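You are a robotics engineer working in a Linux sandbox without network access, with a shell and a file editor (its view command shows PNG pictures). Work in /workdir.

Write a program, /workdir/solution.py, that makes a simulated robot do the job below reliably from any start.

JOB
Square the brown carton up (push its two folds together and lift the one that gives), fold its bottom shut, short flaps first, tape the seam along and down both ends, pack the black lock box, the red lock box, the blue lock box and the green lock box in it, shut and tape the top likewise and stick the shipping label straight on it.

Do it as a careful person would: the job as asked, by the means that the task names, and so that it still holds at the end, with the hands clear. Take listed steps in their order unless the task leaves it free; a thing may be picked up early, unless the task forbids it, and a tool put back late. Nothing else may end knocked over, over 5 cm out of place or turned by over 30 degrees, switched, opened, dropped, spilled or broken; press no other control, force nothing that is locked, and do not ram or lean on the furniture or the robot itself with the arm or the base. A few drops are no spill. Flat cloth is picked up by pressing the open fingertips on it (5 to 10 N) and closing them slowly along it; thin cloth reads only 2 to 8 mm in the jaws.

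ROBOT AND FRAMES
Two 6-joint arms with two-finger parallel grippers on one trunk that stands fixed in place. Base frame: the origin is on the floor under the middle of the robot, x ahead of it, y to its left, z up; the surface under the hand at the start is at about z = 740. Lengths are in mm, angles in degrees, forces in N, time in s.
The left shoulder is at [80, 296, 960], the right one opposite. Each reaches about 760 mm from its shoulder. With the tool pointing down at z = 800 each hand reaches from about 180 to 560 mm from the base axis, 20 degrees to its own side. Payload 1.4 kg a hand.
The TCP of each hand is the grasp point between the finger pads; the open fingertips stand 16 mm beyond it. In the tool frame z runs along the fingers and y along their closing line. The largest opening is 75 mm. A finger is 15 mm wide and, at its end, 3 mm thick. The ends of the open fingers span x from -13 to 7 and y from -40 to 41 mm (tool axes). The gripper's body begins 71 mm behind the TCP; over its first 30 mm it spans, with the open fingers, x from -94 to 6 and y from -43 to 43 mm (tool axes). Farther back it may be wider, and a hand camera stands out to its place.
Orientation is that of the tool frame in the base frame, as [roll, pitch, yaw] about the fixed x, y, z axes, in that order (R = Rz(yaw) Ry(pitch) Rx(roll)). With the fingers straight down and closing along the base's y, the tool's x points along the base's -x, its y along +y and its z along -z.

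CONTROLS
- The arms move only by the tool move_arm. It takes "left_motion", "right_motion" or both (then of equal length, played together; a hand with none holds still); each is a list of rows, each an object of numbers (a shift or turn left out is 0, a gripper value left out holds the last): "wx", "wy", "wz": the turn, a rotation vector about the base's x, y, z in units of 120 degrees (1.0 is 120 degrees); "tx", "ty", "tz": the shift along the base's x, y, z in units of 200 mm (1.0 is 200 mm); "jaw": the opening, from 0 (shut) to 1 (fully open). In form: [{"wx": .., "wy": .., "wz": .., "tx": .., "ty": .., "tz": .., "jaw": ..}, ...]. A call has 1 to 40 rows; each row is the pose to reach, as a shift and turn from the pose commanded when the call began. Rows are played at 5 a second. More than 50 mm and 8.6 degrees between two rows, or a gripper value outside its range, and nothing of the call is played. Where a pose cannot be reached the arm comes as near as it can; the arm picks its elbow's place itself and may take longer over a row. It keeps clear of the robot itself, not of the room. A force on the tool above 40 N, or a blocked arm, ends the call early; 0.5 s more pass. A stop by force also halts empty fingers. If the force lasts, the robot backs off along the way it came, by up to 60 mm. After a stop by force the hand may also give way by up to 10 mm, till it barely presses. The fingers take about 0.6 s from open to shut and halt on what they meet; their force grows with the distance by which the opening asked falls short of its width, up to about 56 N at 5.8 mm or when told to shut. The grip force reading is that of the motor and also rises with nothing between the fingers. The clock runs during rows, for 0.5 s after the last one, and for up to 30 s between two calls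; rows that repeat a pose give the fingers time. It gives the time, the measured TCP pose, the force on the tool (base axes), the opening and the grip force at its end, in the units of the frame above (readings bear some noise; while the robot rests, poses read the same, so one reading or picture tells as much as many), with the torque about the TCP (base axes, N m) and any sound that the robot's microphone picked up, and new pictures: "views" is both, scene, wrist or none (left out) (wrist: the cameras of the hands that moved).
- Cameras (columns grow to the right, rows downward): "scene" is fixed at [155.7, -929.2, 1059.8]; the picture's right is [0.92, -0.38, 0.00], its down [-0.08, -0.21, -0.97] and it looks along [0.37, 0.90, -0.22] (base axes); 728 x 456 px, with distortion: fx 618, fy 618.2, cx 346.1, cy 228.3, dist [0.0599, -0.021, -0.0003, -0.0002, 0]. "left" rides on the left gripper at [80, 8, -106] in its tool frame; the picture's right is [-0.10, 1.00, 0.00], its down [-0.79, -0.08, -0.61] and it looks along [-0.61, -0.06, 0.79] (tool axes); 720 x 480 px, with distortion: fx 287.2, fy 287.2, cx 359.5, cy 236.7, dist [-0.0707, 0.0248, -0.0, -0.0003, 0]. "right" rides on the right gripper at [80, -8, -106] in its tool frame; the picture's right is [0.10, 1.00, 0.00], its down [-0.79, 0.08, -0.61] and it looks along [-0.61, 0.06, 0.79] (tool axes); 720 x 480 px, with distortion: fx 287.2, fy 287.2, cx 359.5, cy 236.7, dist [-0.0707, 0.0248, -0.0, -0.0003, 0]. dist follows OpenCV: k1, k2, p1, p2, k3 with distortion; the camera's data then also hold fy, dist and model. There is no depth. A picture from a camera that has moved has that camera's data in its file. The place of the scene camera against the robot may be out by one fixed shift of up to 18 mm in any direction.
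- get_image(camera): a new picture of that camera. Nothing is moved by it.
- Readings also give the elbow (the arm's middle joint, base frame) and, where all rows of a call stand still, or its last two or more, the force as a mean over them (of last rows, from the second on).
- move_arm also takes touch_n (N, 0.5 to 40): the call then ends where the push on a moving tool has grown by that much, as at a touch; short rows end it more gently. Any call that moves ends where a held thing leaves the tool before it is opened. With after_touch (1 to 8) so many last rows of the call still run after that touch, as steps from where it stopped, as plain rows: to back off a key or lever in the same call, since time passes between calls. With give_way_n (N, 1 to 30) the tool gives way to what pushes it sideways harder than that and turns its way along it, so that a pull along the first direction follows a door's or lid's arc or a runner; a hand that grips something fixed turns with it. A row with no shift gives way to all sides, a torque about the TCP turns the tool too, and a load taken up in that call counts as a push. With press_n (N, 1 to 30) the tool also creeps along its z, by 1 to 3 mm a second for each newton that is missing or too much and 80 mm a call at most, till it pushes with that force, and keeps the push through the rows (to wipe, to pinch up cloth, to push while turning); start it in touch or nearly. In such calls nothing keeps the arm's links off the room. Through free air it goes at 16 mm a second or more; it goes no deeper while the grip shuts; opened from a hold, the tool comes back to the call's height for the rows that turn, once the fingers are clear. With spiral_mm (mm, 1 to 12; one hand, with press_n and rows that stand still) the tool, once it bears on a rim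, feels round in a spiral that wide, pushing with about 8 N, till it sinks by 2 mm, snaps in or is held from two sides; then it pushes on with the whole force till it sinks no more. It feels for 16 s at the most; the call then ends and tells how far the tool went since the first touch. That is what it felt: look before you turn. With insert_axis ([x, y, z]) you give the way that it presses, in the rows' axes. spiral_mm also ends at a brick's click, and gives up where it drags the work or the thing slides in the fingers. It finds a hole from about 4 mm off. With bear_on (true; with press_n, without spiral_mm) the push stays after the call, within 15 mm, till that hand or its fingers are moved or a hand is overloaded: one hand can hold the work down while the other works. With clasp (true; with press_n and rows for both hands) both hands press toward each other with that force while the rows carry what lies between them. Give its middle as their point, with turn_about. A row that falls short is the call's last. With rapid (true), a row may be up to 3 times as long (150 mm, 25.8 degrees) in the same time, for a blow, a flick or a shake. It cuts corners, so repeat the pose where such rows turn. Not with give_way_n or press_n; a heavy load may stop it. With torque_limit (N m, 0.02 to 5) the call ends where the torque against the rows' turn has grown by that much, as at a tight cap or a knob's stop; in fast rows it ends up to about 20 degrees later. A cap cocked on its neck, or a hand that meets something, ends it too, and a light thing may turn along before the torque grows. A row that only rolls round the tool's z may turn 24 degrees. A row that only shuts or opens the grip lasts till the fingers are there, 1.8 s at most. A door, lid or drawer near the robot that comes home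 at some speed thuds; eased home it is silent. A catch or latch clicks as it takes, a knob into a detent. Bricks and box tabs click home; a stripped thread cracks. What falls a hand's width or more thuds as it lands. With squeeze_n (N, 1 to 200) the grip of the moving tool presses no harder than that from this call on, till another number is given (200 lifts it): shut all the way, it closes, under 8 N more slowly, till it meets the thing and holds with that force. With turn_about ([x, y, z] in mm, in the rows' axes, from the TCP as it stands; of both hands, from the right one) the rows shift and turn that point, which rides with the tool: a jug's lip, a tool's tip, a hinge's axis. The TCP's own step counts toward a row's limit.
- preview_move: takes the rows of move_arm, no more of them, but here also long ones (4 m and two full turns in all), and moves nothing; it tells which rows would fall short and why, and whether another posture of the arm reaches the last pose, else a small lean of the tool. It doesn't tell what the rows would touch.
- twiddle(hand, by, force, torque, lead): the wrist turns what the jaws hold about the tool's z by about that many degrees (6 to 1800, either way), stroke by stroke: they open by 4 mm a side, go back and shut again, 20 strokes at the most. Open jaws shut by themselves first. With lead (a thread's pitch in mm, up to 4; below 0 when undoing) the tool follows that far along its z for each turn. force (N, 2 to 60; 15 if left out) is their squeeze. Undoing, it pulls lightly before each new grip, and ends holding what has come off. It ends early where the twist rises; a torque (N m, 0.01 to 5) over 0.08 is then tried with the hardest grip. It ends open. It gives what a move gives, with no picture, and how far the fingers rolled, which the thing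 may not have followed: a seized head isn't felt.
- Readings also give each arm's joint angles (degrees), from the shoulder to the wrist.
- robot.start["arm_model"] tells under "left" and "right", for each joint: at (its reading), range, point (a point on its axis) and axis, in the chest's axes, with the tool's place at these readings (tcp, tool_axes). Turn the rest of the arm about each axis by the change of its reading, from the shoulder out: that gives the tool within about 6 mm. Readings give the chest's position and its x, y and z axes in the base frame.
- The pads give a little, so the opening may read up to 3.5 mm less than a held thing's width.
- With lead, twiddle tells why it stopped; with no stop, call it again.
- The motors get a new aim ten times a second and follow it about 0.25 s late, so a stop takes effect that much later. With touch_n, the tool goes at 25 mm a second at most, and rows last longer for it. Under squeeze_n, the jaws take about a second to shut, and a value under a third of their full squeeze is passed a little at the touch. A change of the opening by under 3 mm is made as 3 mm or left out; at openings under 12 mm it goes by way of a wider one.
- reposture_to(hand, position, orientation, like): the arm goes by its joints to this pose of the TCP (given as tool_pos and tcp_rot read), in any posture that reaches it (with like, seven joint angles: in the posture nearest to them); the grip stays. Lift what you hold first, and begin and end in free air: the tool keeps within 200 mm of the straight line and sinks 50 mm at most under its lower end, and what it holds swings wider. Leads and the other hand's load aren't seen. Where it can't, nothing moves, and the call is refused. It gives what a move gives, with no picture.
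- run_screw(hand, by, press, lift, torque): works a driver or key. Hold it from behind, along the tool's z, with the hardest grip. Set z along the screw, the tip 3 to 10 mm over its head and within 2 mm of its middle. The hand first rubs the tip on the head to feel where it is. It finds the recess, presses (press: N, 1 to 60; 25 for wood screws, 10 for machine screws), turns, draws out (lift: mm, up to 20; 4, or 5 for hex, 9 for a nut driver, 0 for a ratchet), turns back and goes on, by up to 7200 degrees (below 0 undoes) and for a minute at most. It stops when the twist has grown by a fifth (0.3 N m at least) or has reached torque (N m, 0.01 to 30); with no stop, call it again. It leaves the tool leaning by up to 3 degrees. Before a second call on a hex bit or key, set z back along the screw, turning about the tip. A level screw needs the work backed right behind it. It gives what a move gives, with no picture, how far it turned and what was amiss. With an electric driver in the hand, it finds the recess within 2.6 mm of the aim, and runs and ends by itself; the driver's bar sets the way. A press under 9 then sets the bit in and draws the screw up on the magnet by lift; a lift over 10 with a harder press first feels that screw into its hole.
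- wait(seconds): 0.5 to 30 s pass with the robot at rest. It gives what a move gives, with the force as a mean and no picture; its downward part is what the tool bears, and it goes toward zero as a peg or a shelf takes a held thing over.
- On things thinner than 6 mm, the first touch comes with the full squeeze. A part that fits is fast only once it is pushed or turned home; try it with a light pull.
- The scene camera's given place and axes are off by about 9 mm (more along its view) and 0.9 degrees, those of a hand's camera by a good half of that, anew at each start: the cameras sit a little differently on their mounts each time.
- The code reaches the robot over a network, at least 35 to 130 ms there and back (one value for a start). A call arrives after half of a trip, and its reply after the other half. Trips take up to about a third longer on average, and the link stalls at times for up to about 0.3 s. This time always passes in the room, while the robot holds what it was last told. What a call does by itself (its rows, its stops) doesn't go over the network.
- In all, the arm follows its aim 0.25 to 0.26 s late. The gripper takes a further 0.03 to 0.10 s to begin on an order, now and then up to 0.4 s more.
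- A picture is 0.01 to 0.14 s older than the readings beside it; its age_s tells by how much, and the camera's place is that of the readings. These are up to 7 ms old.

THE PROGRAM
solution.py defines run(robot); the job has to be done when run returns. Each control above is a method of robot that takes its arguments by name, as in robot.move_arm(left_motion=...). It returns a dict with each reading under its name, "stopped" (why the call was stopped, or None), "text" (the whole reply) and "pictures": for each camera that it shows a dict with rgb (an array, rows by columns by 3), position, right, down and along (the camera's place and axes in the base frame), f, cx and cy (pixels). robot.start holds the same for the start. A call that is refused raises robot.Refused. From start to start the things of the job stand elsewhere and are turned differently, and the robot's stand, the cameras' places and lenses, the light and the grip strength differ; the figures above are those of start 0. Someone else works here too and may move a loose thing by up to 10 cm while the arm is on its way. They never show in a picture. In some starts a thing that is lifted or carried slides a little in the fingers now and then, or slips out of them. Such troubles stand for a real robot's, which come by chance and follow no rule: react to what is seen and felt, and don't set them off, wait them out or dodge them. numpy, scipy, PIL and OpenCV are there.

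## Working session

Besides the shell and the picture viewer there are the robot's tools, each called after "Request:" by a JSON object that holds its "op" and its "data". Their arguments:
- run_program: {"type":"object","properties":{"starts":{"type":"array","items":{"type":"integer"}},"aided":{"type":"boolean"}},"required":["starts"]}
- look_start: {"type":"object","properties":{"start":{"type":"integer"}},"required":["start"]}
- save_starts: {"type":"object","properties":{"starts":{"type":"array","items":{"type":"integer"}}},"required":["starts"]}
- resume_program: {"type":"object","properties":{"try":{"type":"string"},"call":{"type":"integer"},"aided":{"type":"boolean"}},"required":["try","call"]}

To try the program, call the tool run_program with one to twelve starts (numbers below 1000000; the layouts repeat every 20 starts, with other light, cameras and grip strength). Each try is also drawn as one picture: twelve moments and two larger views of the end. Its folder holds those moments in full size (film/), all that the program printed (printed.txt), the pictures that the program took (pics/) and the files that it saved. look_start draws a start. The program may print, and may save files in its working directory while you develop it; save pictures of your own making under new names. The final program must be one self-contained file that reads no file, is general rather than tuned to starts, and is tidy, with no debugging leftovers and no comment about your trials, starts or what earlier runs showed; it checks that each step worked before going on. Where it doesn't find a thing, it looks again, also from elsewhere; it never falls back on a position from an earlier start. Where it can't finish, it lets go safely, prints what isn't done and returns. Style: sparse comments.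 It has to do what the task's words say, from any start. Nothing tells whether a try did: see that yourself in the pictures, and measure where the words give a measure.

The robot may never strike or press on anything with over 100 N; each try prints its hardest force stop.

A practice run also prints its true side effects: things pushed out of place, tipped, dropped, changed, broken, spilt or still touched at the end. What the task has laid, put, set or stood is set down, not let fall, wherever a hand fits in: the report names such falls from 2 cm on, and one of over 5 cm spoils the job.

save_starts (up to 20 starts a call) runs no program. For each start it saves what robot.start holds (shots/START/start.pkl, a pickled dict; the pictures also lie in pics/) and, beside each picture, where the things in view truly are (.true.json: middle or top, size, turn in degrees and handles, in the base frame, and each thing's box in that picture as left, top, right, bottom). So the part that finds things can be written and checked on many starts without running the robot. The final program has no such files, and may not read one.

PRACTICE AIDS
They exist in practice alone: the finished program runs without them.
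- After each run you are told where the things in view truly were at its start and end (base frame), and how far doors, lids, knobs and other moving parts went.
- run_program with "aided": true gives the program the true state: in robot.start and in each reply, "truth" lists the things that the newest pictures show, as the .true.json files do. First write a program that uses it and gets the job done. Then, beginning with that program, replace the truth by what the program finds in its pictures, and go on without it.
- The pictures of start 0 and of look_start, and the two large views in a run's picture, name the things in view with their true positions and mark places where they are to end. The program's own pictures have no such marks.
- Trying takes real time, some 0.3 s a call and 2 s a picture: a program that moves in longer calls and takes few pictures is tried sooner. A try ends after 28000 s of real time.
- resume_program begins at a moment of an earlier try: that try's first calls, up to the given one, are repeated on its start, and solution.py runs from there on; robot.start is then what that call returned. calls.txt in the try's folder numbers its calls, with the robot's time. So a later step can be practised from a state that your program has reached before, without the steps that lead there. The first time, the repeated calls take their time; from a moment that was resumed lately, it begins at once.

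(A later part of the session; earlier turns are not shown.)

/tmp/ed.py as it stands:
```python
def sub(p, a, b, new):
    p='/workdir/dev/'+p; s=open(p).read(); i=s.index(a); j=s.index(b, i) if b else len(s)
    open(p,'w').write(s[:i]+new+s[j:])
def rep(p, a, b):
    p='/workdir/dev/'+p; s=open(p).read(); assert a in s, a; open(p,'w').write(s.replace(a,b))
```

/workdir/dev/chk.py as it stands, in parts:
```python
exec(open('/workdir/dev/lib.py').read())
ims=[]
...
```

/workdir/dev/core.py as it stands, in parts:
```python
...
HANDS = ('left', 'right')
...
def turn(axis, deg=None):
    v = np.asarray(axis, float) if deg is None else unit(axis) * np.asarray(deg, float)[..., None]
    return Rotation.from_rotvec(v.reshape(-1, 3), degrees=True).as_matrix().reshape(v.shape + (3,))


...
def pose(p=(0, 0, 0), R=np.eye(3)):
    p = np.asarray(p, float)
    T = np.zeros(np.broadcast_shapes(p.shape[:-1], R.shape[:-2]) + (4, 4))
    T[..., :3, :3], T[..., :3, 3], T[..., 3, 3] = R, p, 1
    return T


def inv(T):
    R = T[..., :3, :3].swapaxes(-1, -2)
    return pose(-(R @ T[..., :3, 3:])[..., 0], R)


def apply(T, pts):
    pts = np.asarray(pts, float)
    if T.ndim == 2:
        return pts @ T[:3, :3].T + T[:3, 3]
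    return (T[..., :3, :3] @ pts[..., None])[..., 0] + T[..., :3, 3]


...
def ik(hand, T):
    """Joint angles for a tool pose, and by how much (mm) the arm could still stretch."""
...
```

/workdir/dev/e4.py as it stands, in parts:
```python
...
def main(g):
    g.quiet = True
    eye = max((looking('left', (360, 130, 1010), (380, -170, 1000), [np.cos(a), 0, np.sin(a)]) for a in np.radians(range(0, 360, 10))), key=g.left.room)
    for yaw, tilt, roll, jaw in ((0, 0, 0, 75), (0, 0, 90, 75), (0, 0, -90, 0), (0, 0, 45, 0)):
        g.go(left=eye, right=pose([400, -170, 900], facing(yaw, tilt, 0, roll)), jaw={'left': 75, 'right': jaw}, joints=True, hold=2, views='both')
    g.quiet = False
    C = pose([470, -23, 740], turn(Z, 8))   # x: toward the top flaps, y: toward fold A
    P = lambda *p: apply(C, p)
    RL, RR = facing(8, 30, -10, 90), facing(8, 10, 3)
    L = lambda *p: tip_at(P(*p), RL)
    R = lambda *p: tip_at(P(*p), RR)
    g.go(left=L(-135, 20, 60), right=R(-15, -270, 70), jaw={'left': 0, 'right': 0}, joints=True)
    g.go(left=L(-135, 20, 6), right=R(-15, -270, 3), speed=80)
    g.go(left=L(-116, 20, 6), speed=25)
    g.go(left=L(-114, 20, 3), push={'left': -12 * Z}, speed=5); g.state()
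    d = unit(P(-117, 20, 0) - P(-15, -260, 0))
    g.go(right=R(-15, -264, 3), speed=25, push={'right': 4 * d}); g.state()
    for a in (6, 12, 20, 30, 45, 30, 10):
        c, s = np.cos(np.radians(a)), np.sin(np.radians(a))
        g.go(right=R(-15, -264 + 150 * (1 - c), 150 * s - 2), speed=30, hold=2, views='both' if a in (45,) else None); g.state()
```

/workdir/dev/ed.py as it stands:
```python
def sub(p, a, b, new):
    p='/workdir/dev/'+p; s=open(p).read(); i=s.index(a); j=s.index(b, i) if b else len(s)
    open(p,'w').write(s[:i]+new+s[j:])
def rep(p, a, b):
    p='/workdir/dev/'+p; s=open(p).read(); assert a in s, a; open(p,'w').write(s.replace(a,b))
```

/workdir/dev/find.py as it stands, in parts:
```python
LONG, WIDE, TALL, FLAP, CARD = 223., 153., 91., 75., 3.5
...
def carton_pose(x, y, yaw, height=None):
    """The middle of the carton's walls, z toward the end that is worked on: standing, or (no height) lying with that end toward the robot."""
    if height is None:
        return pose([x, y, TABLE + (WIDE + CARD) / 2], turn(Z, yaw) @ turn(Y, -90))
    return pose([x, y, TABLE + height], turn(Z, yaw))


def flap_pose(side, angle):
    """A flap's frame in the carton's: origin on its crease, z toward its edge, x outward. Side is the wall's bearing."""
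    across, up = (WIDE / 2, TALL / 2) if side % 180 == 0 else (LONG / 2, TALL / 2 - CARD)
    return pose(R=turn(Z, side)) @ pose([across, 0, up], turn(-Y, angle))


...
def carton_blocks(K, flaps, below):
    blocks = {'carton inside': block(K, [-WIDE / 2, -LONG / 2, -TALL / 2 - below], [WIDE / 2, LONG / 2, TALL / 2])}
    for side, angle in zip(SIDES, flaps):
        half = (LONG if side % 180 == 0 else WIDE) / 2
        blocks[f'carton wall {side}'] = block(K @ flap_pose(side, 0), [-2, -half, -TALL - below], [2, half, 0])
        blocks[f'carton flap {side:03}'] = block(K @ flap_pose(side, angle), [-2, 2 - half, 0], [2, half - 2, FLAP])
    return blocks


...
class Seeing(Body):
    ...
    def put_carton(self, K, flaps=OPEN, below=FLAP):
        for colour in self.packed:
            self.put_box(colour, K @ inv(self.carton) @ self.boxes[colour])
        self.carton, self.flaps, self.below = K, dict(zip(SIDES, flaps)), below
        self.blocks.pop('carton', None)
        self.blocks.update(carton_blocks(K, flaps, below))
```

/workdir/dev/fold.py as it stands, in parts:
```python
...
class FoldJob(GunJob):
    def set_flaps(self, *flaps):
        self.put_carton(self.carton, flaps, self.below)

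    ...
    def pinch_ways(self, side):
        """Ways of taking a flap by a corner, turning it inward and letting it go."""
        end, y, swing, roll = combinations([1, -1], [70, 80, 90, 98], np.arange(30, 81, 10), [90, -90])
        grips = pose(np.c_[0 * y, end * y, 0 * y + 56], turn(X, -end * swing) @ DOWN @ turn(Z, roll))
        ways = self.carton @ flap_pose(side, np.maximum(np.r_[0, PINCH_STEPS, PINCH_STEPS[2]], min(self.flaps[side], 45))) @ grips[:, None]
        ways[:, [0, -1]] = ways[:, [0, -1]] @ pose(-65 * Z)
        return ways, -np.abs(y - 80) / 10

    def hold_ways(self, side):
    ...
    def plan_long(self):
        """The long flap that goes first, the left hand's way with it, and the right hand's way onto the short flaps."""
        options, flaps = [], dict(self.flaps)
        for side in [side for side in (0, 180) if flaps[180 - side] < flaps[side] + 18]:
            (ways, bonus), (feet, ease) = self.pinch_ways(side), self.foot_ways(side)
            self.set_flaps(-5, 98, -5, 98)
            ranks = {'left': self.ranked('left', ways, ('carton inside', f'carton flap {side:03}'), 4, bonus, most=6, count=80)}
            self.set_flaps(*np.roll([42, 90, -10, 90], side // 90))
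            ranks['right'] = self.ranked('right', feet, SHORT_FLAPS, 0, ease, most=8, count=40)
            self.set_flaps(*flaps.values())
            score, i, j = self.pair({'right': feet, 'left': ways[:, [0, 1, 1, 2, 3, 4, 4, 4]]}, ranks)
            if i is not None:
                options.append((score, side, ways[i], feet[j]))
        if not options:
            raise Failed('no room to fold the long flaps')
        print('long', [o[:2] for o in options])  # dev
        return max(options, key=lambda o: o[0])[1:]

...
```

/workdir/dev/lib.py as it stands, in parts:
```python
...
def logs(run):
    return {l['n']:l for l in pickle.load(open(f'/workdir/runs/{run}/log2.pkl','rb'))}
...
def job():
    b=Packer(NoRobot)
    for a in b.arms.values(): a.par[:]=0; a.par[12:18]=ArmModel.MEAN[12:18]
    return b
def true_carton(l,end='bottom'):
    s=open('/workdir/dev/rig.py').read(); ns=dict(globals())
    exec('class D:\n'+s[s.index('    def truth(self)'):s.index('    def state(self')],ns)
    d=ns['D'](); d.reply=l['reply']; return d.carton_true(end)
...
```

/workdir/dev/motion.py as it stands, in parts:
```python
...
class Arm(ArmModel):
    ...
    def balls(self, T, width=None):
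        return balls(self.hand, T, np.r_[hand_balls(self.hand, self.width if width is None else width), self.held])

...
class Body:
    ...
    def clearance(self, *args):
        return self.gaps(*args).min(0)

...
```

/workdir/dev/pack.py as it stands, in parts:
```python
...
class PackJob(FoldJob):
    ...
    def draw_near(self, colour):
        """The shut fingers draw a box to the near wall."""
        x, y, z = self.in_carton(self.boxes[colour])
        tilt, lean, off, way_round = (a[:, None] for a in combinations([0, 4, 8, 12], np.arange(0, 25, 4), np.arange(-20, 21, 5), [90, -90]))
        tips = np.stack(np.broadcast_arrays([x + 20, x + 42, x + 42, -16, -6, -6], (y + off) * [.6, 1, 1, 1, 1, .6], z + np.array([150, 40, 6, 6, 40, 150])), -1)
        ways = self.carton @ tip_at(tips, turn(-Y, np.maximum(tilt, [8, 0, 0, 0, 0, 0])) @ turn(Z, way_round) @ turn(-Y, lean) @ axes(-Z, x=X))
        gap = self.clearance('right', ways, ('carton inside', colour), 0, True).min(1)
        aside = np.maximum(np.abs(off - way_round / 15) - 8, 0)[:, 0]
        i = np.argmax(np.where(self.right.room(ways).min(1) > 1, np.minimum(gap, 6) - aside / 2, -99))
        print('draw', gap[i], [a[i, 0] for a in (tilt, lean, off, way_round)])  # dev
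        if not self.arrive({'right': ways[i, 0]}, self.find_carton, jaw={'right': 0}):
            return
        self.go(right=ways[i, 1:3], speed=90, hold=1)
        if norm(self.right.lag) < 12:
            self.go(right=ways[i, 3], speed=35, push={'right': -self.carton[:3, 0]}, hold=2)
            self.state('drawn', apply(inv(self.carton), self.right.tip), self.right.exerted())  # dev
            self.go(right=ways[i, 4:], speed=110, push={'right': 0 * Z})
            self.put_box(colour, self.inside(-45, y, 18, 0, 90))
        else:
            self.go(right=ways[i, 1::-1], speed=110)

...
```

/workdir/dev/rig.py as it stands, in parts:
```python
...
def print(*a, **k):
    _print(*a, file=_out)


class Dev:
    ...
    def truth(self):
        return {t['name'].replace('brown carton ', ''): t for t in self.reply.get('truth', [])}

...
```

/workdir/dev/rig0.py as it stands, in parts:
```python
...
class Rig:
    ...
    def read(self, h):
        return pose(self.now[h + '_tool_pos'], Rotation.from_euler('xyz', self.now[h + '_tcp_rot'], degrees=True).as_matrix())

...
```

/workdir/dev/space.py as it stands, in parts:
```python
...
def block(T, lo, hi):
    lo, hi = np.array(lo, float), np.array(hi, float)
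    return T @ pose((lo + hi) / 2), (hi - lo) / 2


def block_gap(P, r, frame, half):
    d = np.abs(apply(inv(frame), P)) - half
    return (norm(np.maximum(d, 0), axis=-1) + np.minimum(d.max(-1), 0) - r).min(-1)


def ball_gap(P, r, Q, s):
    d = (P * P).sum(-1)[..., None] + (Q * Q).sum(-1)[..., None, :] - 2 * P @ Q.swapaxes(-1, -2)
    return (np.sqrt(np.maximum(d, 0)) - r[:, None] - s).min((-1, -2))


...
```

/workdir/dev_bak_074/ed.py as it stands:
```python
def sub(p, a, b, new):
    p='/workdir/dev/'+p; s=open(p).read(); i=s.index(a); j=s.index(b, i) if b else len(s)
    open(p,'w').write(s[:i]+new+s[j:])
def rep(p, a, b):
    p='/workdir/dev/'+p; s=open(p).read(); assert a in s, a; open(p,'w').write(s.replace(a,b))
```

```bash
cd /workdir; show() { awk -v a="$2" -v b="$3" '$0 ~ a {p=1} p {print} $0 ~ b && p {exit}' runs/$1/out.txt | sed -E 's/([0-9]\.[0-9][0-9])[0-9]{3,}/\1/g; s/\. / /g; s/\.\]/]/g; s/ +/ /g; s/\[ /[/g; s/bb=90 //; s/fb=90 //; s/lb=90 //; s/rb=90 //' | cut -c1-${W:-200}; }; show 078_start206 "^STEP 7" "^TROUBLE" | tail -32; echo; show 078_start184 "^STEP 7" "^TROUBLE" | tail -24;  echo; show 078_start100 "^STEP 7" " held " | tail -18
```

```text
#378 t=975.4 (1641) | l [389.4 -63.1 862 ] err [-2.6 7 -2.8] F [6.8 -5.1 -5.3] w 2.8 | r [349.6 -107.3 918 ] err [-0.7 0.2 -2.8] F [-0.2 -0.2 -0 ] w 0.0 stops so far: 1, the hardest at 65 N
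 378 turned K [398.5 -142.4 787.3] yaw 37.9 ft=52 lt=87 rt=87
last 34.83 [55 -90 40] [30 0 240 0.5] 0
#379 t=980.9 (1656) | l [389.3 -63.4 861.8] err [-2.7 6.7 -3 ] F [7.2 -5.3 -5.5] w 2.8 | r [330.4 -206.2 932.1] err [-0.5 -0.5 -0.4] F [0.3 0.4 -0.6] w 0.0 stops so far: 1, the hardest at 65 N
#380 t=982.1 (1659) | l [389.3 -63.4 861.8] err [-2.7 6.7 -3 ] F [7.2 -5.3 -5.5] w 2.8 | r [329.6 -207.4 886.3] err [-1.3 -1.7 -1.1] F [0.3 0.7 -0.8] w 0.0 stops so far: 1, the hardest at 65 N
#381 t=983.4 (1662) | l [389.3 -63.4 861.8] err [-2.7 6.7 -3 ] F [7.2 -5.3 -5.5] w 2.8 | r [340 -197.7 888.7] err [-3.4 -1.8 -2.4] F [0.3 0.4 -0.3] w 0.0 stops so far: 1, the hardest at 65 N
#382 t=984.6 (1665) | l [389.8 -62.2 862.9] err [-2.2 7.8 -1.9] F [3.5 -11.1 -6.5] w 2.8 | r [354 -190.8 888.1] err [-1.9 -4.7 -2.4] F [5.6 5.4 -3 ] w 0.0 stops so far: 1, the hardest at 65 N
 382 15 lag 5 r 58 7.0 [404.8 -141.4 38.8] [3.5 -11.1 -6.5] [5.6 5.4 -3 ] K [402.1 -141.3 787.3] yaw 39.7 bt=11 ft=52 lt=87 rt=87
#383 t=986.1 (1669) | l [390.3 -60.8 863.2] err [-1.7 9.2 -1.7] F [4.2 -11.9 -6.9] w 2.8 | r [355.5 -189.1 879.9] err [-14.4 -13.2 -5.7] F [7.3 7.4 -6.5] w 0.0 stops so far: 1, the hardest at 65 N
 383 30 lag 18 r 47 7.9 [406 -139.9 39.4] [4.2 -11.9 -6.9] [7.3 7.4 -6.5] K [404 -139.6 787.3] yaw 40.9 bt=11 ft=52 lt=87 rt=87
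#384 t=987.1 (1672) | l [390.4 -60.4 863.3] err [-1.6 9.6 -1.5] F [2.8 -14.2 -7.2] w 2.8 | r [359 -188.3 879.5] err [-12.5 -13.5 -6.1] F [9.1 9 -7.6] w 0.0 stops so far: 1, the hardest at 65 N
 384 30 lag 16 r 47 11.0 [406.6 -139.4 39.7] [2.8 -14.2 -7.2] [9.1 9 -7.6] K [405.4 -138.9 787.3] yaw 41.6 bt=13 ft=52 lt=87 rt=87
#385 t=988.2 (1675) | l [390.5 -60.4 863.3] err [-1.5 9.6 -1.6] F [2.4 -15.1 -7.5] w 2.8 | r [369.4 -182.3 879.3] err [-2.9 -7.9 -6.3] F [7.7 7.4 -3.6] w 0.0 stops so far: 1, the hardest at 65 N
 385 30 lag 3 r 53 12.0 [406.8 -139.4 39.8] [2.4 -15.1 -7.5] [7.7 7.4 -3.6] K [408 -138.3 787.3] yaw 42.9 bt=24 ft=52 lt=87 rt=87
#386 t=989.5 (1678) | l [390.8 -60.6 862.9] err [-1.2 9.4 -1.9] F [3.1 -13.5 -7.4] w 2.8 | r [377 -174.8 874.3] err [-5.3 -8.6 -3.3] F [7.1 7.1 -9.3] w 0.0 stops so far: 1, the hardest at 65 N
 386 44 lag 5 r 53 12.0 [406.7 -139.6 39.5] [3.1 -13.5 -7.4] [7.1 7.1 -9.3] K [408 -138.2 787.3] yaw 42.9 bt=37 ft=52 lt=88 rt=87
#387 t=990.7 (1681) | l [390.5 -61.1 862.4] err [-1.5 9 -2.4] F [4.5 -11.6 -7.1] w 2.8 | r [377.3 -173.7 874.4] err [-12.8 -14 7.7] F [7.6 8.5 -19.4] w 0.0 stops so far: 1, the hardest at 65 N
 387 58 lag 17 r 51 12.0 [406 -140.2 39.2] [4.5 -11.6 -7.1] [7.6 8.5 -19.4] K [408 -138.2 787.3] yaw 42.9 bt=37 ft=52 lt=88 rt=87
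#388 t=991.8 (1684) | l [390.5 -61.1 862.4] err [-1.5 8.9 -2.4] F [4.5 -11.6 -7.1] w 2.8 | r [377.4 -173.7 874.3] err [-12.1 -13.5 7.6] F [7.6 8.4 -19.3] w 0.0 stops so far: 1, the hardest at 65 N
 388 58 lag 17 r 51 12.0 [406 -140.2 39.2] [4.5 -11.6 -7.1] [7.6 8.4 -19.3] K [408 -138.2 787.3] yaw 42.9 bt=38 ft=52 lt=88 rt=87
#389 t=992.9 (1687) | l [390.4 -61.1 862.4] err [-1.6 8.9 -2.4] F [4.6 -11.6 -7.2] w 2.8 | r [377.5 -173.7 874.3] err [-11.9 -13.5 7.6] F [7.6 8.4 -19.4] w 0.0 stops so far: 1, the hardest at 65 N
 389 58 lag 17 r 51 12.0 [405.9 -140.2 39.2] [4.6 -11.6 -7.2] [7.6 8.4 -19.4] K [408 -138.2 787.3] yaw 42.9 bt=38 ft=52 lt=88 rt=87
#390 t=994.0 (1690) | l [390.4 -61.1 862.4] err [-1.6 8.9 -2.4] F [4.4 -11.5 -7.1] w 2.8 | r [377.5 -173.7 874.2] err [-11.8 -13.5 7.5] F [7.6 8.4 -19.3] w 0.0 stops so far: 1, the hardest at 65 N
 390 58 lag 17 r 51 12.0 [405.8 -140.2 39.1] [4.4 -11.5 -7.1] [7.6 8.4 -19.3] K [408 -138.2 787.3] yaw 42.9 bt=38 ft=52 lt=88 rt=87
#391 t=995.0 (1693) | l [390.4 -61.1 862.3] err [-1.6 8.9 -2.5] F [4.4 -11.5 -7.1] w 2.8 | r [377.5 -173.8 874.2] err [-11.7 -13.5 7.5] F [7.6 8.4 -19.4] w 0.0 stops so far: 1, the hardest at 65 N
 391 58 lag 17 r 51 12.0 [405.8 -140.3 39.1] [4.4 -11.5 -7.1] [7.6 8.4 -19.4] K [408 -138.3 787.3] yaw 43.0 bt=38 ft=52 lt=88 rt=87
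#392 t=996.1 (1696) | l [390.4 -61.1 862.3] err [-1.6 8.9 -2.5] F [4.4 -11.5 -7.1] w 2.8 | r [377.5 -173.6 874.2] err [-11.6 -13.4 7.4] F [7.6 8.4 -19.4] w 0.0 stops so far: 1, the hardest at 65 N
 392 58 lag 17 r 51 12.0 [405.8 -140.3 39.1] [4.4 -11.5 -7.1] [7.6 8.4 -19.4] K [408 -138.5 787.3] yaw 43.1 bt=38 ft=52 lt=88 rt=87
#393 t=997.1 (1699) | l [390.4 -61.1 862.3] err [-1.6 8.9 -2.5] F [4.4 -11.5 -7.1] w 2.8 | r [377.6 -173.6 874.2] err [-11.5 -13.4 7.4] F [7.6 8.4 -19.4] w 0.0 stops so far: 1, the hardest at 65 N
 393 58 lag 17 r 51 12.0 [405.8 -140.3 39.1] [4.4 -11.5 -7.1] [7.6 8.4 -19.4] K [408 -138.5 787.3] yaw 43.1 bt=38 ft=52 lt=88 rt=87
Trouble with folding and taping the top: the last flap does not fold
TROUBLE at 393

 K [400.4 -148.6 787.2] yaw 37.8 lt=70 rt=68 rw=89
long [(30.93, 0), (20.21, 180)]
 stays [1.9 2 -0.9] 0.89 2236
 found 298 carton [401.4 -151 787.5] 38.2 shear 0.0 [-1 70 -1 71] [(0.89, 2236)] err [-0 -1.1 0.3 0.4]
 K [400.4 -148.6 787.2] yaw 37.8 lt=70 rt=68 rw=89
 300 foot [-0.2 -0 -4.1] 2.8 K [400.8 -148.6 787.3] yaw 37.7 lt=99 rt=94
 303 turned K [400.5 -149.5 787.3] yaw 37.9 ft=52 lt=88 rt=87
last 34.83 [45 -90 40] [30 -15 240 0] 0
 307 15 lag 7 r 58 7.0 [402.6 -150.4 38.9] [-2.9 -6.5 -4.4] [6.1 6.1 -3.9] K [401.9 -148.5 787.2] yaw 38.7 bt=10 ft=52 lt=88 rt=87 rw=89
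 MOVED 308 red lock box [9 5 0] 3 0
 MOVED 308 green lock box [6 8 0] 3 0
 308 30 lag 17 r 53 8.1 [407.1 -146.2 40.5] [-2 -8.3 -4.8] [7.5 8.7 -8.4] K [407.5 -143.4 787.2] yaw 41.3 bt=13 ft=51 lt=88 rt=87 rw=89
 309 30 lag 15 r 53 10.9 [408.6 -145.3 40.9] [-3.9 -10.2 -4.9] [9.5 10.8 -9.9] K [409.5 -142.5 787.2] yaw 42.6 bt=15 ft=51 lt=88 rt=86 rw=89
 310 30 lag 15 r 53 12.0 [409 -145.2 41.1] [-4.2 -11.2 -5 ] [10.3 11.5 -10.7] K [409.5 -142.5 787.2] yaw 42.6 bt=15 ft=51 lt=88 rt=86 rw=89
 311 30 lag 15 r 53 12.0 [409 -145.2 41.1] [-4.2 -11.2 -5 ] [10.5 11.6 -10.6] K [409.5 -142.5 787.2] yaw 42.6 bt=15 ft=51 lt=87 rt=87 rw=89
 312 30 lag 15 r 53 12.0 [409 -145.2 41.1] [-4.1 -11.2 -5 ] [10.5 11.5 -10.5] K [409.5 -142.5 787.2] yaw 42.6 bt=15 ft=51 lt=87 rt=87 rw=89
 313 30 lag 15 r 53 12.0 [409 -145.2 41.1] [-4.1 -11.2 -5 ] [10.5 11.5 -10.5] K [409.8 -142.5 787.2] yaw 42.7 bt=16 ft=51 lt=87 rt=87 rw=89
 314 30 lag 15 r 53 12.0 [409 -145.2 41.1] [-4.1 -11.2 -5 ] [10.5 11.5 -10.5] K [409.8 -142.5 787.2] yaw 42.7 bt=16 ft=51 lt=87 rt=87 rw=89
 315 30 lag 15 r 53 12.0 [409 -145.2 41.1] [-4.1 -11.2 -5 ] [10.5 11.5 -10.5] K [409.8 -142.5 787.2] yaw 42.7 bt=16 ft=51 lt=87 rt=87 rw=89
 316 30 lag 14 r 53 12.0 [409.1 -145.2 41.1] [-4.2 -11.1 -5 ] [10.4 11.4 -10.4] K [409.9 -142.5 787.2] yaw 42.8 bt=16 ft=51 lt=87 rt=87 rw=89
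 317 30 lag 14 r 53 12.0 [409.1 -145.2 41.1] [-4.2 -11.1 -5 ] [10.4 11.3 -10.3] K [409.9 -142.5 787.2] yaw 42.8 bt=16 ft=51 lt=87 rt=87 rw=89
 318 30 lag 14 r 53 12.0 [409.1 -145.2 41.1] [-4.2 -11.1 -5 ] [10.4 11.2 -10 ] K [410 -142.5 787.2] yaw 42.8 bt=16 ft=51 lt=87 rt=87 rw=89
Trouble with folding and taping the top: the last flap does not fold
TROUBLE at 318

long [(43.78, 0), (7.15, 180)]
 stays [1.5 4.3 -0.2] 0.87 2197
 found 301 carton [427.5 -136.5 787.5] 42.7 shear 0.1 [-2 67 0 75] [(0.87, 2197)] err [0.4 -1.2 0.2 0.2]
 K [422.1 -135.4 787.3] yaw 41.8 lt=68 rt=71
 303 foot [-0.5 -0.9 -2.5] 2.7 K [422.2 -136.4 787.3] yaw 41.9 lt=101 rt=98
 306 turned K [422.2 -136.4 787.3] yaw 41.9 ft=50 lt=88 rt=86
last 34.83 [55 -90 40] [20 0 240 0] 0
 310 15 lag -1 r 59 7.0 [426.6 -137.3 42.8] [-1.3 -6.5 -4.2] [4.6 4 -0.6] K [422.2 -136.4 787.3] yaw 41.9 bt=17 ft=52 lt=88 rt=87
 311 30 lag 1 r 58 6.8 [426.7 -137.4 42.8] [-0.6 -6 -4.1] [4.3 3.8 -2.1] K [422.5 -136.4 787.3] yaw 42.0 bt=30 ft=52 lt=88 rt=87
 312 44 lag -1 r 58 6.9 [426.7 -137.6 42.7] [-0 -5.3 -4.2] [3.7 3.2 -3.8] K [422.6 -136.3 787.2] yaw 42.1 bt=45 ft=52 lt=88 rt=87 rw=89
 313 58 lag 0 r 57 6.8 [426.5 -137.7 42.6] [0.8 -4.2 -4.2] [2.7 2.4 -4.8] K [422.6 -136.3 787.2] yaw 42.1 bt=59 ft=52 lt=88 rt=88 rw=89
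 314 74 lag -2 r 56 6.7 [426.5 -138 42.4] [1.4 -2.5 -3.8] [1.9 1.6 -6.1] K [422.6 -136.3 787.2] yaw 42.1 bt=77 ft=52 lt=89 rt=89 rw=89
 315 90 lag 2 r 53 6.4 [427.2 -137.2 42.6] [2.3 -1 -3.7] [1.1 1.2 -8.9] K [422.7 -136 787.3] yaw 42.2 bt=90 ft=52 lt=90 rt=90
 319 let go K [422.6 -136.2 787.2] yaw 42.2 bt=90 ft=28 lt=90 rt=90 rw=89
 322 [-0.5 -3.4 -4 ] K [422.6 -136.2 787.2] yaw 42.2 bt=90 ft=44 lt=90 rt=90 rw=89
 323 [-1.3 -2.9 -6 ] K [422.6 -136.2 787.2] yaw 42.2 bt=90 ft=61 lt=90 rt=90 rw=89
 324 [-1.6 -0.4 -5.1] K [422.7 -136 787.3] yaw 42.2 bt=90 ft=84 lt=90 rt=90
 326 held [1 -0.4 -16.2] K [422.7 -136 787.3] yaw 42.2 bt=90 ft=90 lt=90 rt=90
```

```bash
cd /workdir; cat > /tmp/t1.py <<'EOF'
exec(open('/workdir/dev/lib.py').read())
for run,ns in (('078_start206',(381,383,385,387,393)),('078_start184',(306,308,318)),('078_start100',(309,311,313))):
  L=logs(run)
  for n in ns:
    l=L[n]; g=job()
    for h in HANDS: g.arms[h].__dict__.update(l['arms'][h])
    K=l['memo']['gauge']@true_carton(l,'top')
    if K[:3,0]@l['memo']['carton'][:3,0]<0: K=K@pose(R=turn(Z,180))
    T={t['name'].replace('brown carton ',''):t for t in l['reply']['truth']}
    fl=[T.get(k+' top flap',{}).get('now',-1) for k in ('front','left','back','right')]
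    Pl,rl=g.left.balls(g.left.now); Pr,rr=g.right.balls(g.right.now)
    print(run,n,'flaps',fl,'walls',[T.get(k+' wall',{}).get('now') for k in ('left','back','right')],'armgap',round(ball_gap(Pl,rl,Pr,rr)),'r tip',apply(inv(K),g.right.tip),'l tip',apply(inv(K),g.left.tip), 'r z',(inv(K)@g.right.now)[:3,2].round(2).tolist())
    B=carton_blocks(K,(fl[0],fl[1],fl[2],fl[3]),2)
    print('    right gaps',{k[7:]:round(block_gap(Pr,rr,*b)) for k,b in B.items()}, )
EOF
timeout 200 python3 /tmp/t1.py; ls runs/078_start206/c39*.png runs/078_start184/c3[12]*.png runs/078_start206/film
```

```text
078_start206 381 flaps [51.8, 87.4, -0.4, 86.7] walls [89.5, 90.5, None] armgap 95 r tip [-83.2  -4.7 101.5] l tip [38.8 70.  74.4] r z [0.49, -0.0, -0.87]
    right gaps {'inside': 55, 'wall 0': 165, 'flap 000': 97, 'wall 90': 122, 'flap 090': 65, 'wall 180': 55, 'flap 180': 0, 'wall 270': 115, 'flap 270': 61}
078_start206 383 flaps [51.8, 87.4, 11.3, 86.7] walls [89.5, 90.5, None] armgap 88 r tip [-71.9  -2.8  92.7] l tip [38.9 70.6 75.8] r z [0.36, -0.03, -0.93]
    right gaps {'inside': 46, 'wall 0': 151, 'flap 000': 84, 'wall 90': 116, 'flap 090': 56, 'wall 180': 46, 'flap 180': 0, 'wall 270': 110, 'flap 270': 54}
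078_start206 385 flaps [52.1, 87.4, 24.3, 86.8] walls [89.5, 90.5, None] armgap 86 r tip [-61.   -3.   92.1] l tip [38.  71.2 75.9] r z [0.39, -0.05, -0.92]
    right gaps {'inside': 45, 'wall 0': 141, 'flap 000': 74, 'wall 90': 116, 'flap 090': 55, 'wall 180': 46, 'flap 180': 1, 'wall 270': 110, 'flap 270': 53}
078_start206 387 flaps [52.4, 87.5, 37.4, 86.8] walls [89.5, 90.5, None] armgap 77 r tip [-49.4  -2.3  87.1] l tip [37.5 70.5 75.1] r z [0.29, -0.03, -0.96]
    right gaps {'inside': 41, 'wall 0': 128, 'flap 000': 60, 'wall 90': 113, 'flap 090': 51, 'wall 180': 45, 'flap 180': 0, 'wall 270': 107, 'flap 270': 50}
078_start206 393 flaps [52.5, 87.5, 37.8, 86.8] walls [89.4, 90.6, None] armgap 76 r tip [-49.1  -2.   86.9] l tip [37.7 70.7 75. ] r z [0.29, -0.03, -0.96]
    right gaps {'inside': 40, 'wall 0': 127, 'flap 000': 60, 'wall 90': 113, 'flap 090': 51, 'wall 180': 45, 'flap 180': 0, 'wall 270': 107, 'flap 270': 50}
078_start184 306 flaps [51.7, 87.5, 0.5, 86.6] walls [89.3, 90.7, 89.3] armgap 94 r tip [-82.9  -2.9 102.6] l tip [36.7 65.5 77.2] r z [0.48, 0.26, -0.84]
    right gaps {'inside': 57, 'wall 0': 165, 'flap 000': 97, 'wall 90': 123, 'flap 090': 66, 'wall 180': 56, 'flap 180': -1, 'wall 270': 102, 'flap 270': 62}
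078_start184 308 flaps [51.2, 87.5, 12.7, 86.6] walls [89.3, 90.7, 89.3] armgap 93 r tip [-69.8  -1.2  98.4] l tip [36.3 64.7 79.2] r z [0.47, 0.24, -0.85]
    right gaps {'inside': 52, 'wall 0': 151, 'flap 000': 84, 'wall 90': 119, 'flap 090': 60, 'wall 180': 52, 'flap 180': 0, 'wall 270': 99, 'flap 270': 58}
078_start184 318 flaps [50.8, 87.4, 15.6, 86.6] walls [89.4, 90.6, 89.4] armgap 93 r tip [-67.2   0.2  97.6] l tip [37.  64.6 80.2] r z [0.45, 0.24, -0.86]
    right gaps {'inside': 51, 'wall 0': 149, 'flap 000': 81, 'wall 90': 117, 'flap 090': 59, 'wall 180': 51, 'flap 180': 0, 'wall 270': 98, 'flap 270': 58}
078_start100 309 flaps [50.7, 87.5, 1.5, 86.5] walls [89.3, 90.7, None] armgap 98 r tip [-83.2  -3.7 102.2] l tip [33.4 74.8 78.6] r z [0.34, 0.0, -0.94]
    right gaps {'inside': 57, 'wall 0': 165, 'flap 000': 97, 'wall 90': 122, 'flap 090': 65, 'wall 180': 56, 'flap 180': 0, 'wall 270': 116, 'flap 270': 62}
078_start100 311 flaps [51.8, 87.6, 30.3, 86.6] walls [89.3, 90.7, None] armgap 86 r tip [-53.   -4.2  95. ] l tip [32.3 75.  78.8] r z [0.33, -0.0, -0.94]
    right gaps {'inside': 48, 'wall 0': 134, 'flap 000': 65, 'wall 90': 119, 'flap 090': 59, 'wall 180': 51, 'flap 180': 1, 'wall 270': 110, 'flap 270': 55}
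078_start100 313 flaps [52.2, 87.6, 58.6, 88.0] walls [89.3, 90.7, 89.3] armgap 61 r tip [-31.9  -3.9  76.3] l tip [31.9 74.7 78.2] r z [0.33, 0.0, -0.94]
    right gaps {'inside': 30, 'wall 0': 108, 'flap 000': 40, 'wall 90': 111, 'flap 090': 44, 'wall 180': 47, 'flap 180': 1, 'wall 270': 96, 'flap 270': 41}
runs/078_start184/c325_left.png
runs/078_start184/c325_right.png
runs/078_start184/c327_left.png
runs/078_start184/c327_right.png
runs/078_start184/c328_left.png
runs/078_start184/c328_right.png

runs/078_start206/film:
00_0s.png
01_40s.png
02_103s.png
03_151s.png
04_214s.png
05_311s.png
06_388s.png
07_543s.png
08_750s.png
09_926s.png
10_1085s.png
11_1240s.pngls: cannot access 'runs/078_start206/c39*.png': No such file or directory
```

```bash
cd /workdir; for s in 184 206; do echo == $s; grep -E " lag |^Trouble|^long|^STEP [47]|turned| foot " runs/078_start$s/out.txt | sed -E 's/([0-9]\.[0-9][0-9])[0-9]{3,}/\1/g; s/\. / /g; s/\.\]/]/g; s/ +/ /g; s/\[ /[/g; s/ r [0-9]+ / /; s/\[[0-9.]+ -[0-9.]+ [0-9.]+\]//g; s/ K +yaw/ yaw/' | awk '{k=$2 $NF $(NF-1) $(NF-2) $(NF-3)$(NF-4); if (k!=p) print; p=k}' | cut -c1-130 | head -58; done
```

```text
== 184
STEP 4 folding and taping the bottom 54 184.2 43
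== 206
STEP 4 folding and taping the bottom 94 287.8 53awk: cmd. line:1: (FILENAME=- FNR=2) fatal: attempt to access field -1
awk: cmd. line:1: (FILENAME=- FNR=2) fatal: attempt to access field -1
```

```bash
cd /workdir; cat > dev/lag.py <<'EOF'
import re,sys
for f in sys.argv[1:]:
    print('==',f); row=''; last=None
    for l in open(f'/workdir/runs/{f}/out.txt'):
        d=dict(re.findall(r'([fblr][btw])=(-?\d+)',l)); e='t' if 'ft' in d or 'bt' in d or 'lt' in d else 'b'
        if l.startswith('long'): 
            if row: print(row)
            row=re.sub(r'(\.\d)\d+',r'\1',l.strip())+' '; last=None
        elif ' turned ' in l: row+=' '.join(f'{k}={v}' for k,v in d.items() if k[1] in (e,'w'))+' |'
        elif ' lag ' in l:
            F=re.findall(r'\[([^\]]*)\]',l)[2].split(); F=sum(float(x)**2 for x in F)**.5
            s=f" {d.get('f'+e,'-')}/{d.get('b'+e,'-')}"
            if s!=last: row+=f'{s}:{F:.0f}N'
            last=s
        elif l.startswith('Trouble') and 'fold' in l: row+=' XXX'
    print(row)
EOF
python3 dev/lag.py 078_start{184,206,100,121,142,163} | cut -c1-200
```

```text
== 078_start184
long [(43.7, 0)] bb=50 lb=85 rb=88 | 15/52:6N 28/52:8N 44/52:7N 60/52:7N 81/52:5N 90/52:8N
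long [(30.9, 0), (20.2, 180)] ft=52 lt=88 rt=87 | 52/10:9N 51/13:14N 51/15:17N 51/16:19N XXX
long [(28.8, 0)] ft=52 lt=87 rt=87 | 51/12:8N 51/17:12N 50/17:18N 50/18:18N XXX
long [(26.8, 0)] bt=5 ft=51 lt=87 rt=87 | 51/13:9N 51/21:11N 51/23:13N 51/50:7N 51/61:7N 51/81:5N 51/90:7N XXX
long [(28.0, 0), (20.0, 180)] bt=53 ft=52 lt=87 rt=87 | 53/53:1N 53/55:0N 53/65:2N 53/79:3N 52/90:6N
== 078_start206
long [(42.9, 0)] bb=50 lb=86 rb=88 rw=89 | 18/52:6N 30/52:6N 44/52:6N 61/52:6N 76/52:6N 90/52:9N
long [(38.6, 0), (25.6, 180)] ft=52 lt=87 rt=87 | 52/11:8N 52/13:15N 52/24:11N 52/37:14N 52/38:22N XXX
long [(41.0, 0), (22.0, 180)] bt=33 ft=50 lt=87 rt=87 | 50/33:2N 50/36:10N XXX
long [(37.7, 0), (26.4, 180)] bt=34 ft=52 lt=87 rt=87 | 52/34:2N 52/35:12N XXX
long [(34.0, 0)] bt=48 ft=52 lt=87 rt=87 | 51/48:1N 51/49:1N 51/61:2N 51/63:11N XXX XXX
== 078_start100
long [(38.3, 0), (34.5, 180)] bb=50 lb=86 rb=88 rw=88 | 15/52:7N 29/52:7N 46/52:7N 62/52:7N 80/52:7N 90/52:11N
long [(43.7, 0), (7.1, 180)] ft=50 lt=88 rt=86 | 52/17:6N 52/30:6N 52/45:6N 52/59:6N 52/77:7N 52/90:9N
== 078_start121
long [(42.8, 0)] bb=51 lb=85 rb=89 | 14/52:7N 27/52:7N 44/52:7N 59/52:8N 76/52:8N 90/52:10N
long [(23.6, 0)] ft=51 lt=88 rt=86 | 52/15:6N 52/28:7N 52/44:6N 52/58:6N 52/75:9N 52/90:11N
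== 078_start142
long [(43.0, 0)] bb=50 lb=85 rb=89 rw=87 | 14/51:7N 29/52:7N 44/52:8N 60/52:7N 81/52:6N 90/52:8N
long [(42.0, 0), (26.4, 180)] ft=51 lt=88 rt=86 | 52/15:7N 52/28:7N 52/43:8N 52/59:6N 52/78:6N 52/90:8N
== 078_start163
long [(40.7, 0), (22.0, 180)] bb=51 lb=85 rb=89 rw=87 | 13/52:8N -/3:8N 41/53:10N 57/53:9N 80/53:8N 90/53:12N
long [(46.6, 0), (34.8, 180)] ft=51 lt=87 rt=87 | 52/16:7N 52/30:7N 52/37:11N 52/66:8N 52/81:8N 52/90:12N
```

```bash
cd /workdir; sed -i "s/^    print('    right gaps'.*/    print('    left gaps',{k[7:]:round(block_gap(Pl,rl,*b)) for k,b in B.items()}, (inv(K)@g.left.now)[:3,:3].T.round(2).tolist())/; s/^for run,ns in .*/for run,ns in (('078_start206',(383,393,423,490)),('078_start184',(308,355)),('078_start100',(311,)),('078_start163',(317,318))):/; s/    K=l\['memo'\]\['gauge'\]@true_carton(l,'top')/    if true_carton(l,'top') is None: continue\n&/" /tmp/t1.py; timeout 200 python3 /tmp/t1.py
```

```text
078_start206 383 flaps [51.8, 87.4, 11.3, 86.7] walls [89.5, 90.5, None] armgap 88 r tip [-71.9  -2.8  92.7] l tip [38.9 70.6 75.8] r z [0.36, -0.03, -0.93]
    left gaps {'inside': 23, 'wall 0': 40, 'flap 000': -1, 'wall 90': 28, 'flap 090': 22, 'wall 180': 57, 'flap 180': 2, 'wall 270': 183, 'flap 270': 110} [[0.74, 0.35, -0.58], [0.61, -0.0, 0.79], [0.27, -0.94, -0.21]]
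078_start206 393 flaps [52.5, 87.5, 37.8, 86.8] walls [89.4, 90.6, None] armgap 76 r tip [-49.1  -2.   86.9] l tip [37.7 70.7 75. ] r z [0.29, -0.03, -0.96]
    left gaps {'inside': 22, 'wall 0': 40, 'flap 000': -1, 'wall 90': 28, 'flap 090': 22, 'wall 180': 58, 'flap 180': -3, 'wall 270': 183, 'flap 270': 110} [[0.76, 0.32, -0.57], [0.61, -0.03, 0.79], [0.23, -0.95, -0.21]]
078_start206 423 flaps [50.0, 87.0, 35.8, 86.9] walls [89.8, 90.1, None] armgap 33 r tip [ 4.5 -5.  58.1] l tip [45.2 75.4 74.8] r z [0.28, -0.02, -0.96]
    left gaps {'inside': 22, 'wall 0': 35, 'flap 000': -3, 'wall 90': 28, 'flap 090': 21, 'wall 180': 61, 'flap 180': 3, 'wall 270': 187, 'flap 270': 114} [[0.71, 0.38, -0.6], [0.64, 0.03, 0.77], [0.31, -0.93, -0.22]]
078_start206 490 flaps [51.0, 87.9, 62.8, 87.9] walls [89.9, 90.1, 89.9] armgap 33 r tip [ 6.3 -9.  61.4] l tip [46.9 89.1 72.3] r z [0.29, -0.01, -0.96]
    left gaps {'inside': 20, 'wall 0': 33, 'flap 000': -3, 'wall 90': 26, 'flap 090': 21, 'wall 180': 61, 'flap 180': 11, 'wall 270': 200, 'flap 270': 127} [[0.66, 0.53, -0.54], [0.63, 0.02, 0.78], [0.42, -0.85, -0.32]]
078_start184 308 flaps [51.2, 87.5, 12.7, 86.6] walls [89.3, 90.7, 89.3] armgap 93 r tip [-69.8  -1.2  98.4] l tip [36.3 64.7 79.2] r z [0.47, 0.24, -0.85]
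    left gaps {'inside': 26, 'wall 0': 44, 'flap 000': -2, 'wall 90': 30, 'flap 090': 26, 'wall 180': 56, 'flap 180': 4, 'wall 270': 177, 'flap 270': 105} [[0.74, 0.33, -0.59], [0.62, 0.01, 0.79], [0.26, -0.94, -0.2]]
078_start184 355 flaps [50.5, 87.3, 17.5, 86.7] walls [89.5, 90.5, None] armgap 94 r tip [-66.1  -0.1  95.9] l tip [37.4 64.5 80.3] r z [0.44, 0.24, -0.86]
    left gaps {'inside': 27, 'wall 0': 44, 'flap 000': -3, 'wall 90': 31, 'flap 090': 27, 'wall 180': 59, 'flap 180': 5, 'wall 270': 178, 'flap 270': 106} [[0.74, 0.31, -0.6], [0.63, -0.0, 0.78], [0.24, -0.95, -0.19]]
078_start100 311 flaps [51.8, 87.6, 30.3, 86.6] walls [89.3, 90.7, None] armgap 86 r tip [-53.   -4.2  95. ] l tip [32.3 75.  78.8] r z [0.33, -0.0, -0.94]
    left gaps {'inside': 26, 'wall 0': 47, 'flap 000': -2, 'wall 90': 32, 'flap 090': 26, 'wall 180': 59, 'flap 180': -2, 'wall 270': 187, 'flap 270': 115} [[0.74, 0.34, -0.58], [0.62, 0.0, 0.78], [0.27, -0.94, -0.21]]
078_start163 317 flaps [52.1, 87.3, 36.8, 86.9] walls [89.7, 90.3, None] armgap 81 r tip [-48.2  -4.6  90.9] l tip [32.5 74.4 78.4] r z [0.31, 0.0, -0.95]
    left gaps {'inside': 25, 'wall 0': 47, 'flap 000': -2, 'wall 90': 31, 'flap 090': 25, 'wall 180': 59, 'flap 180': -3, 'wall 270': 187, 'flap 270': 115} [[0.74, 0.33, -0.58], [0.62, -0.0, 0.79], [0.26, -0.95, -0.2]]
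078_start163 318 flaps [52.2, 87.3, 37.2, 86.9] walls [89.7, 90.3, None] armgap 80 r tip [-48.2  -4.1  90.6] l tip [32.4 74.2 78.6] r z [0.31, -0.0, -0.95]
    left gaps {'inside': 25, 'wall 0': 47, 'flap 000': -2, 'wall 90': 31, 'flap 090': 25, 'wall 180': 59, 'flap 180': -2, 'wall 270': 187, 'flap 270': 114} [[0.75, 0.32, -0.58], [0.62, -0.0, 0.79], [0.25, -0.95, -0.2]]
```

```bash
cd /workdir/dev; cat > /tmp/e1.py <<'EOF'
from ed import *
rep('fold.py', """            self.set_flaps(-5, 98, -5, 98)
""", """            swept = [block(self.carton @ flap_pose(180 - side, a), [-2, -LONG / 2, 0], [2, LONG / 2, FLAP]) for a in range(10, 91, 10)]
            gap = np.min([block_gap(*self.left.balls(ways[:, 6], 4), *b) for b in swept], 0)
            ways, bonus = ways[gap > 6], (bonus + np.minimum(gap, 14) - 14)[gap > 6]
            self.pinfo = np.c_[self.pinfo, gap][gap > 6]  # dev
            self.set_flaps(-5, 98, -5, 98)
""")
rep('fold.py', "        return ways, -np.abs(y - 80) / 10\n", "        self.pinfo = np.c_[end, y, swing, roll]  # dev\n        return ways, -np.abs(y - 80) / 10\n")
rep('fold.py', "                options.append((score, side, ways[i], feet[j]))\n", "                options.append((score, side, ways[i], feet[j]))\n                print('   pinch', side, round(score, 1), self.pinfo[i], [round(s, 1) for s, k in ranks['left'] if k == i])  # dev\n")
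EOF
PYTHONPATH=. python3 /tmp/e1.py; cat > /tmp/t_long.py <<'EOF'
exec(open('/workdir/dev/lib.py').read())
g=job()
for below in (FLAP,2):
 for W in ((425,-135,39),(400,-148,38),(410,-165,39),(440,-95,39),(445,-120,48),(410,-150,30),(450,-160,32),(390,-110,48)):
  g.put_carton(carton_pose(*W, TALL/2+below), (0,70,0,70),below); print(W,below)
  try: g.plan_long()
  except Failed as e: print(e)
EOF
timeout 400 python3 /tmp/t_long.py | grep -v "^long" | tr -s ' ' | tr '\n' ' ' | sed 's/ (/\n(/g'
```

```text
(425, -135, 39) 75.0  pinch 0 33.8 [ 1. 98. 80. 90. 6.5] [np.float64(5.7)]  pinch 180 7.7 [ -1. 98. 80. -90. 6.5] [np.float64(0.4)]
(400, -148, 38) 75.0  pinch 0 35.5 [ 1. 98. 80. 90. 6.5] [np.float64(5.7)]
(410, -165, 39) 75.0  pinch 0 33.8 [ 1. 98. 80. 90. 6.5] [np.float64(5.7)]
(440, -95, 39) 75.0  pinch 0 35.1 [ 1. 98. 80. 90. 6.5] [np.float64(5.7)]
(445, -120, 48) 75.0  pinch 0 29.1 [ 1. 98. 80. 90. 6.5] [np.float64(5.7)]
(410, -150, 30) 75.0  pinch 0 35.8 [ 1. 98. 80. 90. 6.5] [np.float64(5.7)]  pinch 180 26.5 [ -1. 98. 80. -90. 6.5] [np.float64(5.7)]
(450, -160, 32) 75.0  pinch 0 35.1 [ 1. 98. 80. 90. 6.5] [np.float64(5.7)]
(390, -110, 48) 75.0  pinch 0 32.8 [ 1. 98. 80. 90. 6.5] [np.float64(4.7)]
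(425, -135, 39) 2  pinch 180 16.7 [ -1. 98. 80. -90. 6.5] [np.float64(-5.8)]
(400, -148, 38) 2 no room to fold the long flaps
(410, -165, 39) 2 no room to fold the long flaps
(440, -95, 39) 2 no room to fold the long flaps
(445, -120, 48) 2 no room to fold the long flaps
(410, -150, 30) 2  pinch 0 26.6 [ 1. 98. 80. 90. 6.5] [np.float64(-6.1)]  pinch 180 24.7 [ -1. 98. 80. -90. 6.5] [np.float64(-3.0)]
(450, -160, 32) 2  pinch 0 32.5 [ 1. 98. 80. 90. 6.5] [np.float64(-0.2)]  pinch 180 23.6 [ -1. 98. 80. -90. 6.5] [np.float64(2.7)]
(390, -110, 48) 2 no room to fold the long flaps 
```

```bash
cd /workdir/dev; cat > /tmp/t_long.py <<'EOF'
exec(open('/workdir/dev/lib.py').read())
g=job()
for W in ((425,-135,39),(400,-148,38)):
  g.put_carton(carton_pose(*W, TALL/2+2), (-5,98,-5,98),2); print(W)
  for side in (0,):
    ways,bonus=g.pinch_ways(side)
    swept = [block(g.carton @ flap_pose(180 - side, a), [-2, -LONG / 2, 0], [2, LONG / 2, FLAP]) for a in range(10, 91, 10)]
    gap = [np.min([block_gap(*g.left.balls(ways[:, k], 4), *b) for b in swept], 0) for k in (4,5,6)]
    room=g.left.room(ways).min(1); cl=g.clearance('left',ways,('carton inside', f'carton flap {side:03}'),4,True).min(1)
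    q=ik('left',ways)[0]
    for i in range(len(ways)):
        if g.pinfo[i,0]==1 and g.pinfo[i,1]>=80 and (room[i]>-25): print(g.pinfo[i,1:].astype(int),'room',round(room[i]),'cl',round(cl[i]),'gap',[round(x[i]) for x in gap], q[i,1].round(), q[i,6].round())
EOF
timeout 400 python3 /tmp/t_long.py | tr -s ' '
```

```text
(425, -135, 39)
[80 30 90] room 38 cl -3 gap [7, -7, -12] [ 40. 34. 83. 33. 85. -10.] [ 62. 41. 93. 12. 140. -20.]
[80 40 90] room 42 cl -6 gap [8, -8, -12] [39. 27. 98. 15. 82. -9.] [ 62. 36. 108. -11. 136. -30.]
[80 50 90] room 49 cl -6 gap [10, -5, -12] [ 38. 23. 111. -3. 80. -8.] [ 61. 33. 119. -32. 129. -39.]
[80 60 90] room 37 cl -5 gap [13, 0, -8] [ 38. 21. 121. -22. 79. -7.] [ 59. 33. 128. -50. 121. -45.]
[80 70 90] room 21 cl 6 gap [19, 8, -5] [ 37. 23. 130. -42. 77. -5.] [ 57. 35. 134. -67. 111. -49.]
[80 80 90] room 6 cl 9 gap [24, 11, -3] [ 36. 28. 136. -63. 76. -3.] [ 54. 40. 138. -82. 100. -51.]
[90 30 90] room 38 cl -3 gap [10, -6, -12] [ 40. 32. 86. 32. 84. -10.] [ 63. 39. 97. 11. 140. -19.]
[90 40 90] room 42 cl -6 gap [10, -3, -11] [ 39. 26. 101. 14. 82. -9.] [ 62. 34. 111. -12. 136. -30.]
[90 50 90] room 48 cl -6 gap [14, 0, -12] [ 38. 21. 113. -4. 80. -8.] [ 61. 32. 122. -33. 129. -38.]
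[90 60 90] room 35 cl -4 gap [19, 6, -4] [ 37. 20. 124. -23. 78. -7.] [ 60. 32. 131. -51. 121. -45.]
[90 70 90] room 20 cl 11 gap [25, 12, -2] [ 37. 21. 132. -43. 76. -5.] [ 57. 34. 137. -68. 111. -49.]
[90 80 90] room 5 cl 3 gap [25, 13, 0] [ 36. 27. 138. -65. 75. -3.] [ 54. 39. 140. -83. 100. -51.]
[98 30 90] room 38 cl -3 gap [10, -4, -12] [ 40. 31. 89. 31. 84. -10.] [ 63. 38. 99. 10. 140. -19.]
[98 40 90] room 42 cl -6 gap [14, -3, -11] [ 39. 24. 103. 14. 82. -9.] [ 62. 33. 113. -13. 136. -30.]
[98 50 90] room 46 cl -6 gap [18, 3, -7] [ 38. 20. 115. -4. 80. -9.] [ 61. 30. 124. -34. 130. -38.]
[98 60 90] room 33 cl 3 gap [24, 11, -4] [ 37. 18. 126. -23. 78. -7.] [ 60. 31. 133. -52. 121. -45.]
[98 70 90] room 19 cl 8 gap [26, 13, -1] [ 36. 20. 134. -44. 76. -5.] [ 57. 34. 139. -69. 112. -49.]
[98 80 90] room 3 cl -2 gap [28, 16, 6] [ 36. 26. 140. -66. 75. -3.] [ 54. 39. 142. -85. 101. -51.]
(400, -148, 38)
[80 30 90] room 37 cl -3 gap [7, -7, -12] [43. 32. 86. 32. 86. -8.] [ 66. 41. 93. 15. 141. -17.]
[80 40 90] room 41 cl -6 gap [8, -8, -12] [ 42. 26. 100. 14. 84. -7.] [ 65. 35. 108. -9. 137. -28.]
[80 50 90] room 47 cl -6 gap [10, -5, -12] [ 42. 21. 113. -4. 82. -7.] [ 65. 33. 119. -30. 131. -37.]
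[80 60 90] room 36 cl -5 gap [13, 0, -8] [ 41. 20. 124. -23. 81. -5.] [ 63. 33. 128. -49. 124. -43.]
[80 70 90] room 21 cl 3 gap [19, 8, -5] [ 41. 21. 132. -43. 79. -4.] [ 61. 35. 135. -67. 114. -48.]
[80 80 90] room 6 cl -8 gap [24, 11, -3] [ 40. 27. 138. -65. 78. -2.] [ 58. 40. 139. -82. 104. -51.]
[90 30 90] room 36 cl -3 gap [10, -6, -12] [43. 30. 89. 31. 85. -8.] [ 66. 39. 96. 14. 142. -16.]
[90 40 90] room 40 cl -6 gap [10, -3, -11] [ 42. 24. 103. 13. 84. -8.] [ 66. 34. 111. -10. 138. -27.]
[90 50 90] room 46 cl -6 gap [14, 0, -12] [ 42. 19. 116. -5. 82. -7.] [ 65. 31. 122. -31. 132. -36.]
[90 60 90] room 34 cl -4 gap [19, 6, -4] [ 41. 18. 126. -24. 80. -6.] [ 63. 31. 131. -51. 124. -43.]
[90 70 90] room 20 cl -1 gap [25, 12, -2] [ 40. 20. 135. -44. 79. -4.] [ 61. 34. 137. -68. 114. -48.]
[90 80 90] room 4 cl -14 gap [25, 13, 0] [ 40. 26. 141. -66. 78. -2.] [ 58. 39. 141. -84. 104. -51.]
[98 30 90] room 36 cl -3 gap [10, -4, -12] [43. 29. 92. 30. 85. -8.] [ 66. 38. 98. 13. 142. -16.]
[98 40 90] room 40 cl -6 gap [14, -3, -11] [ 42. 22. 106. 13. 84. -8.] [ 66. 33. 113. -11. 138. -27.]
[98 50 90] room 45 cl -6 gap [18, 3, -7] [ 41. 18. 118. -5. 82. -7.] [ 65. 30. 124. -32. 132. -36.]
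[98 60 90] room 32 cl 3 gap [24, 11, -4] [ 41. 16. 128. -24. 80. -6.] [ 64. 30. 133. -52. 124. -43.]
[98 70 90] room 19 cl -3 gap [26, 13, -1] [ 40. 19. 137. -45. 79. -4.] [ 61. 33. 139. -69. 115. -48.]
[98 80 90] room 3 cl -18 gap [28, 16, 6] [ 39. 25. 143. -67. 78. -2.] [ 58. 38. 143. -85. 104. -51.]
```

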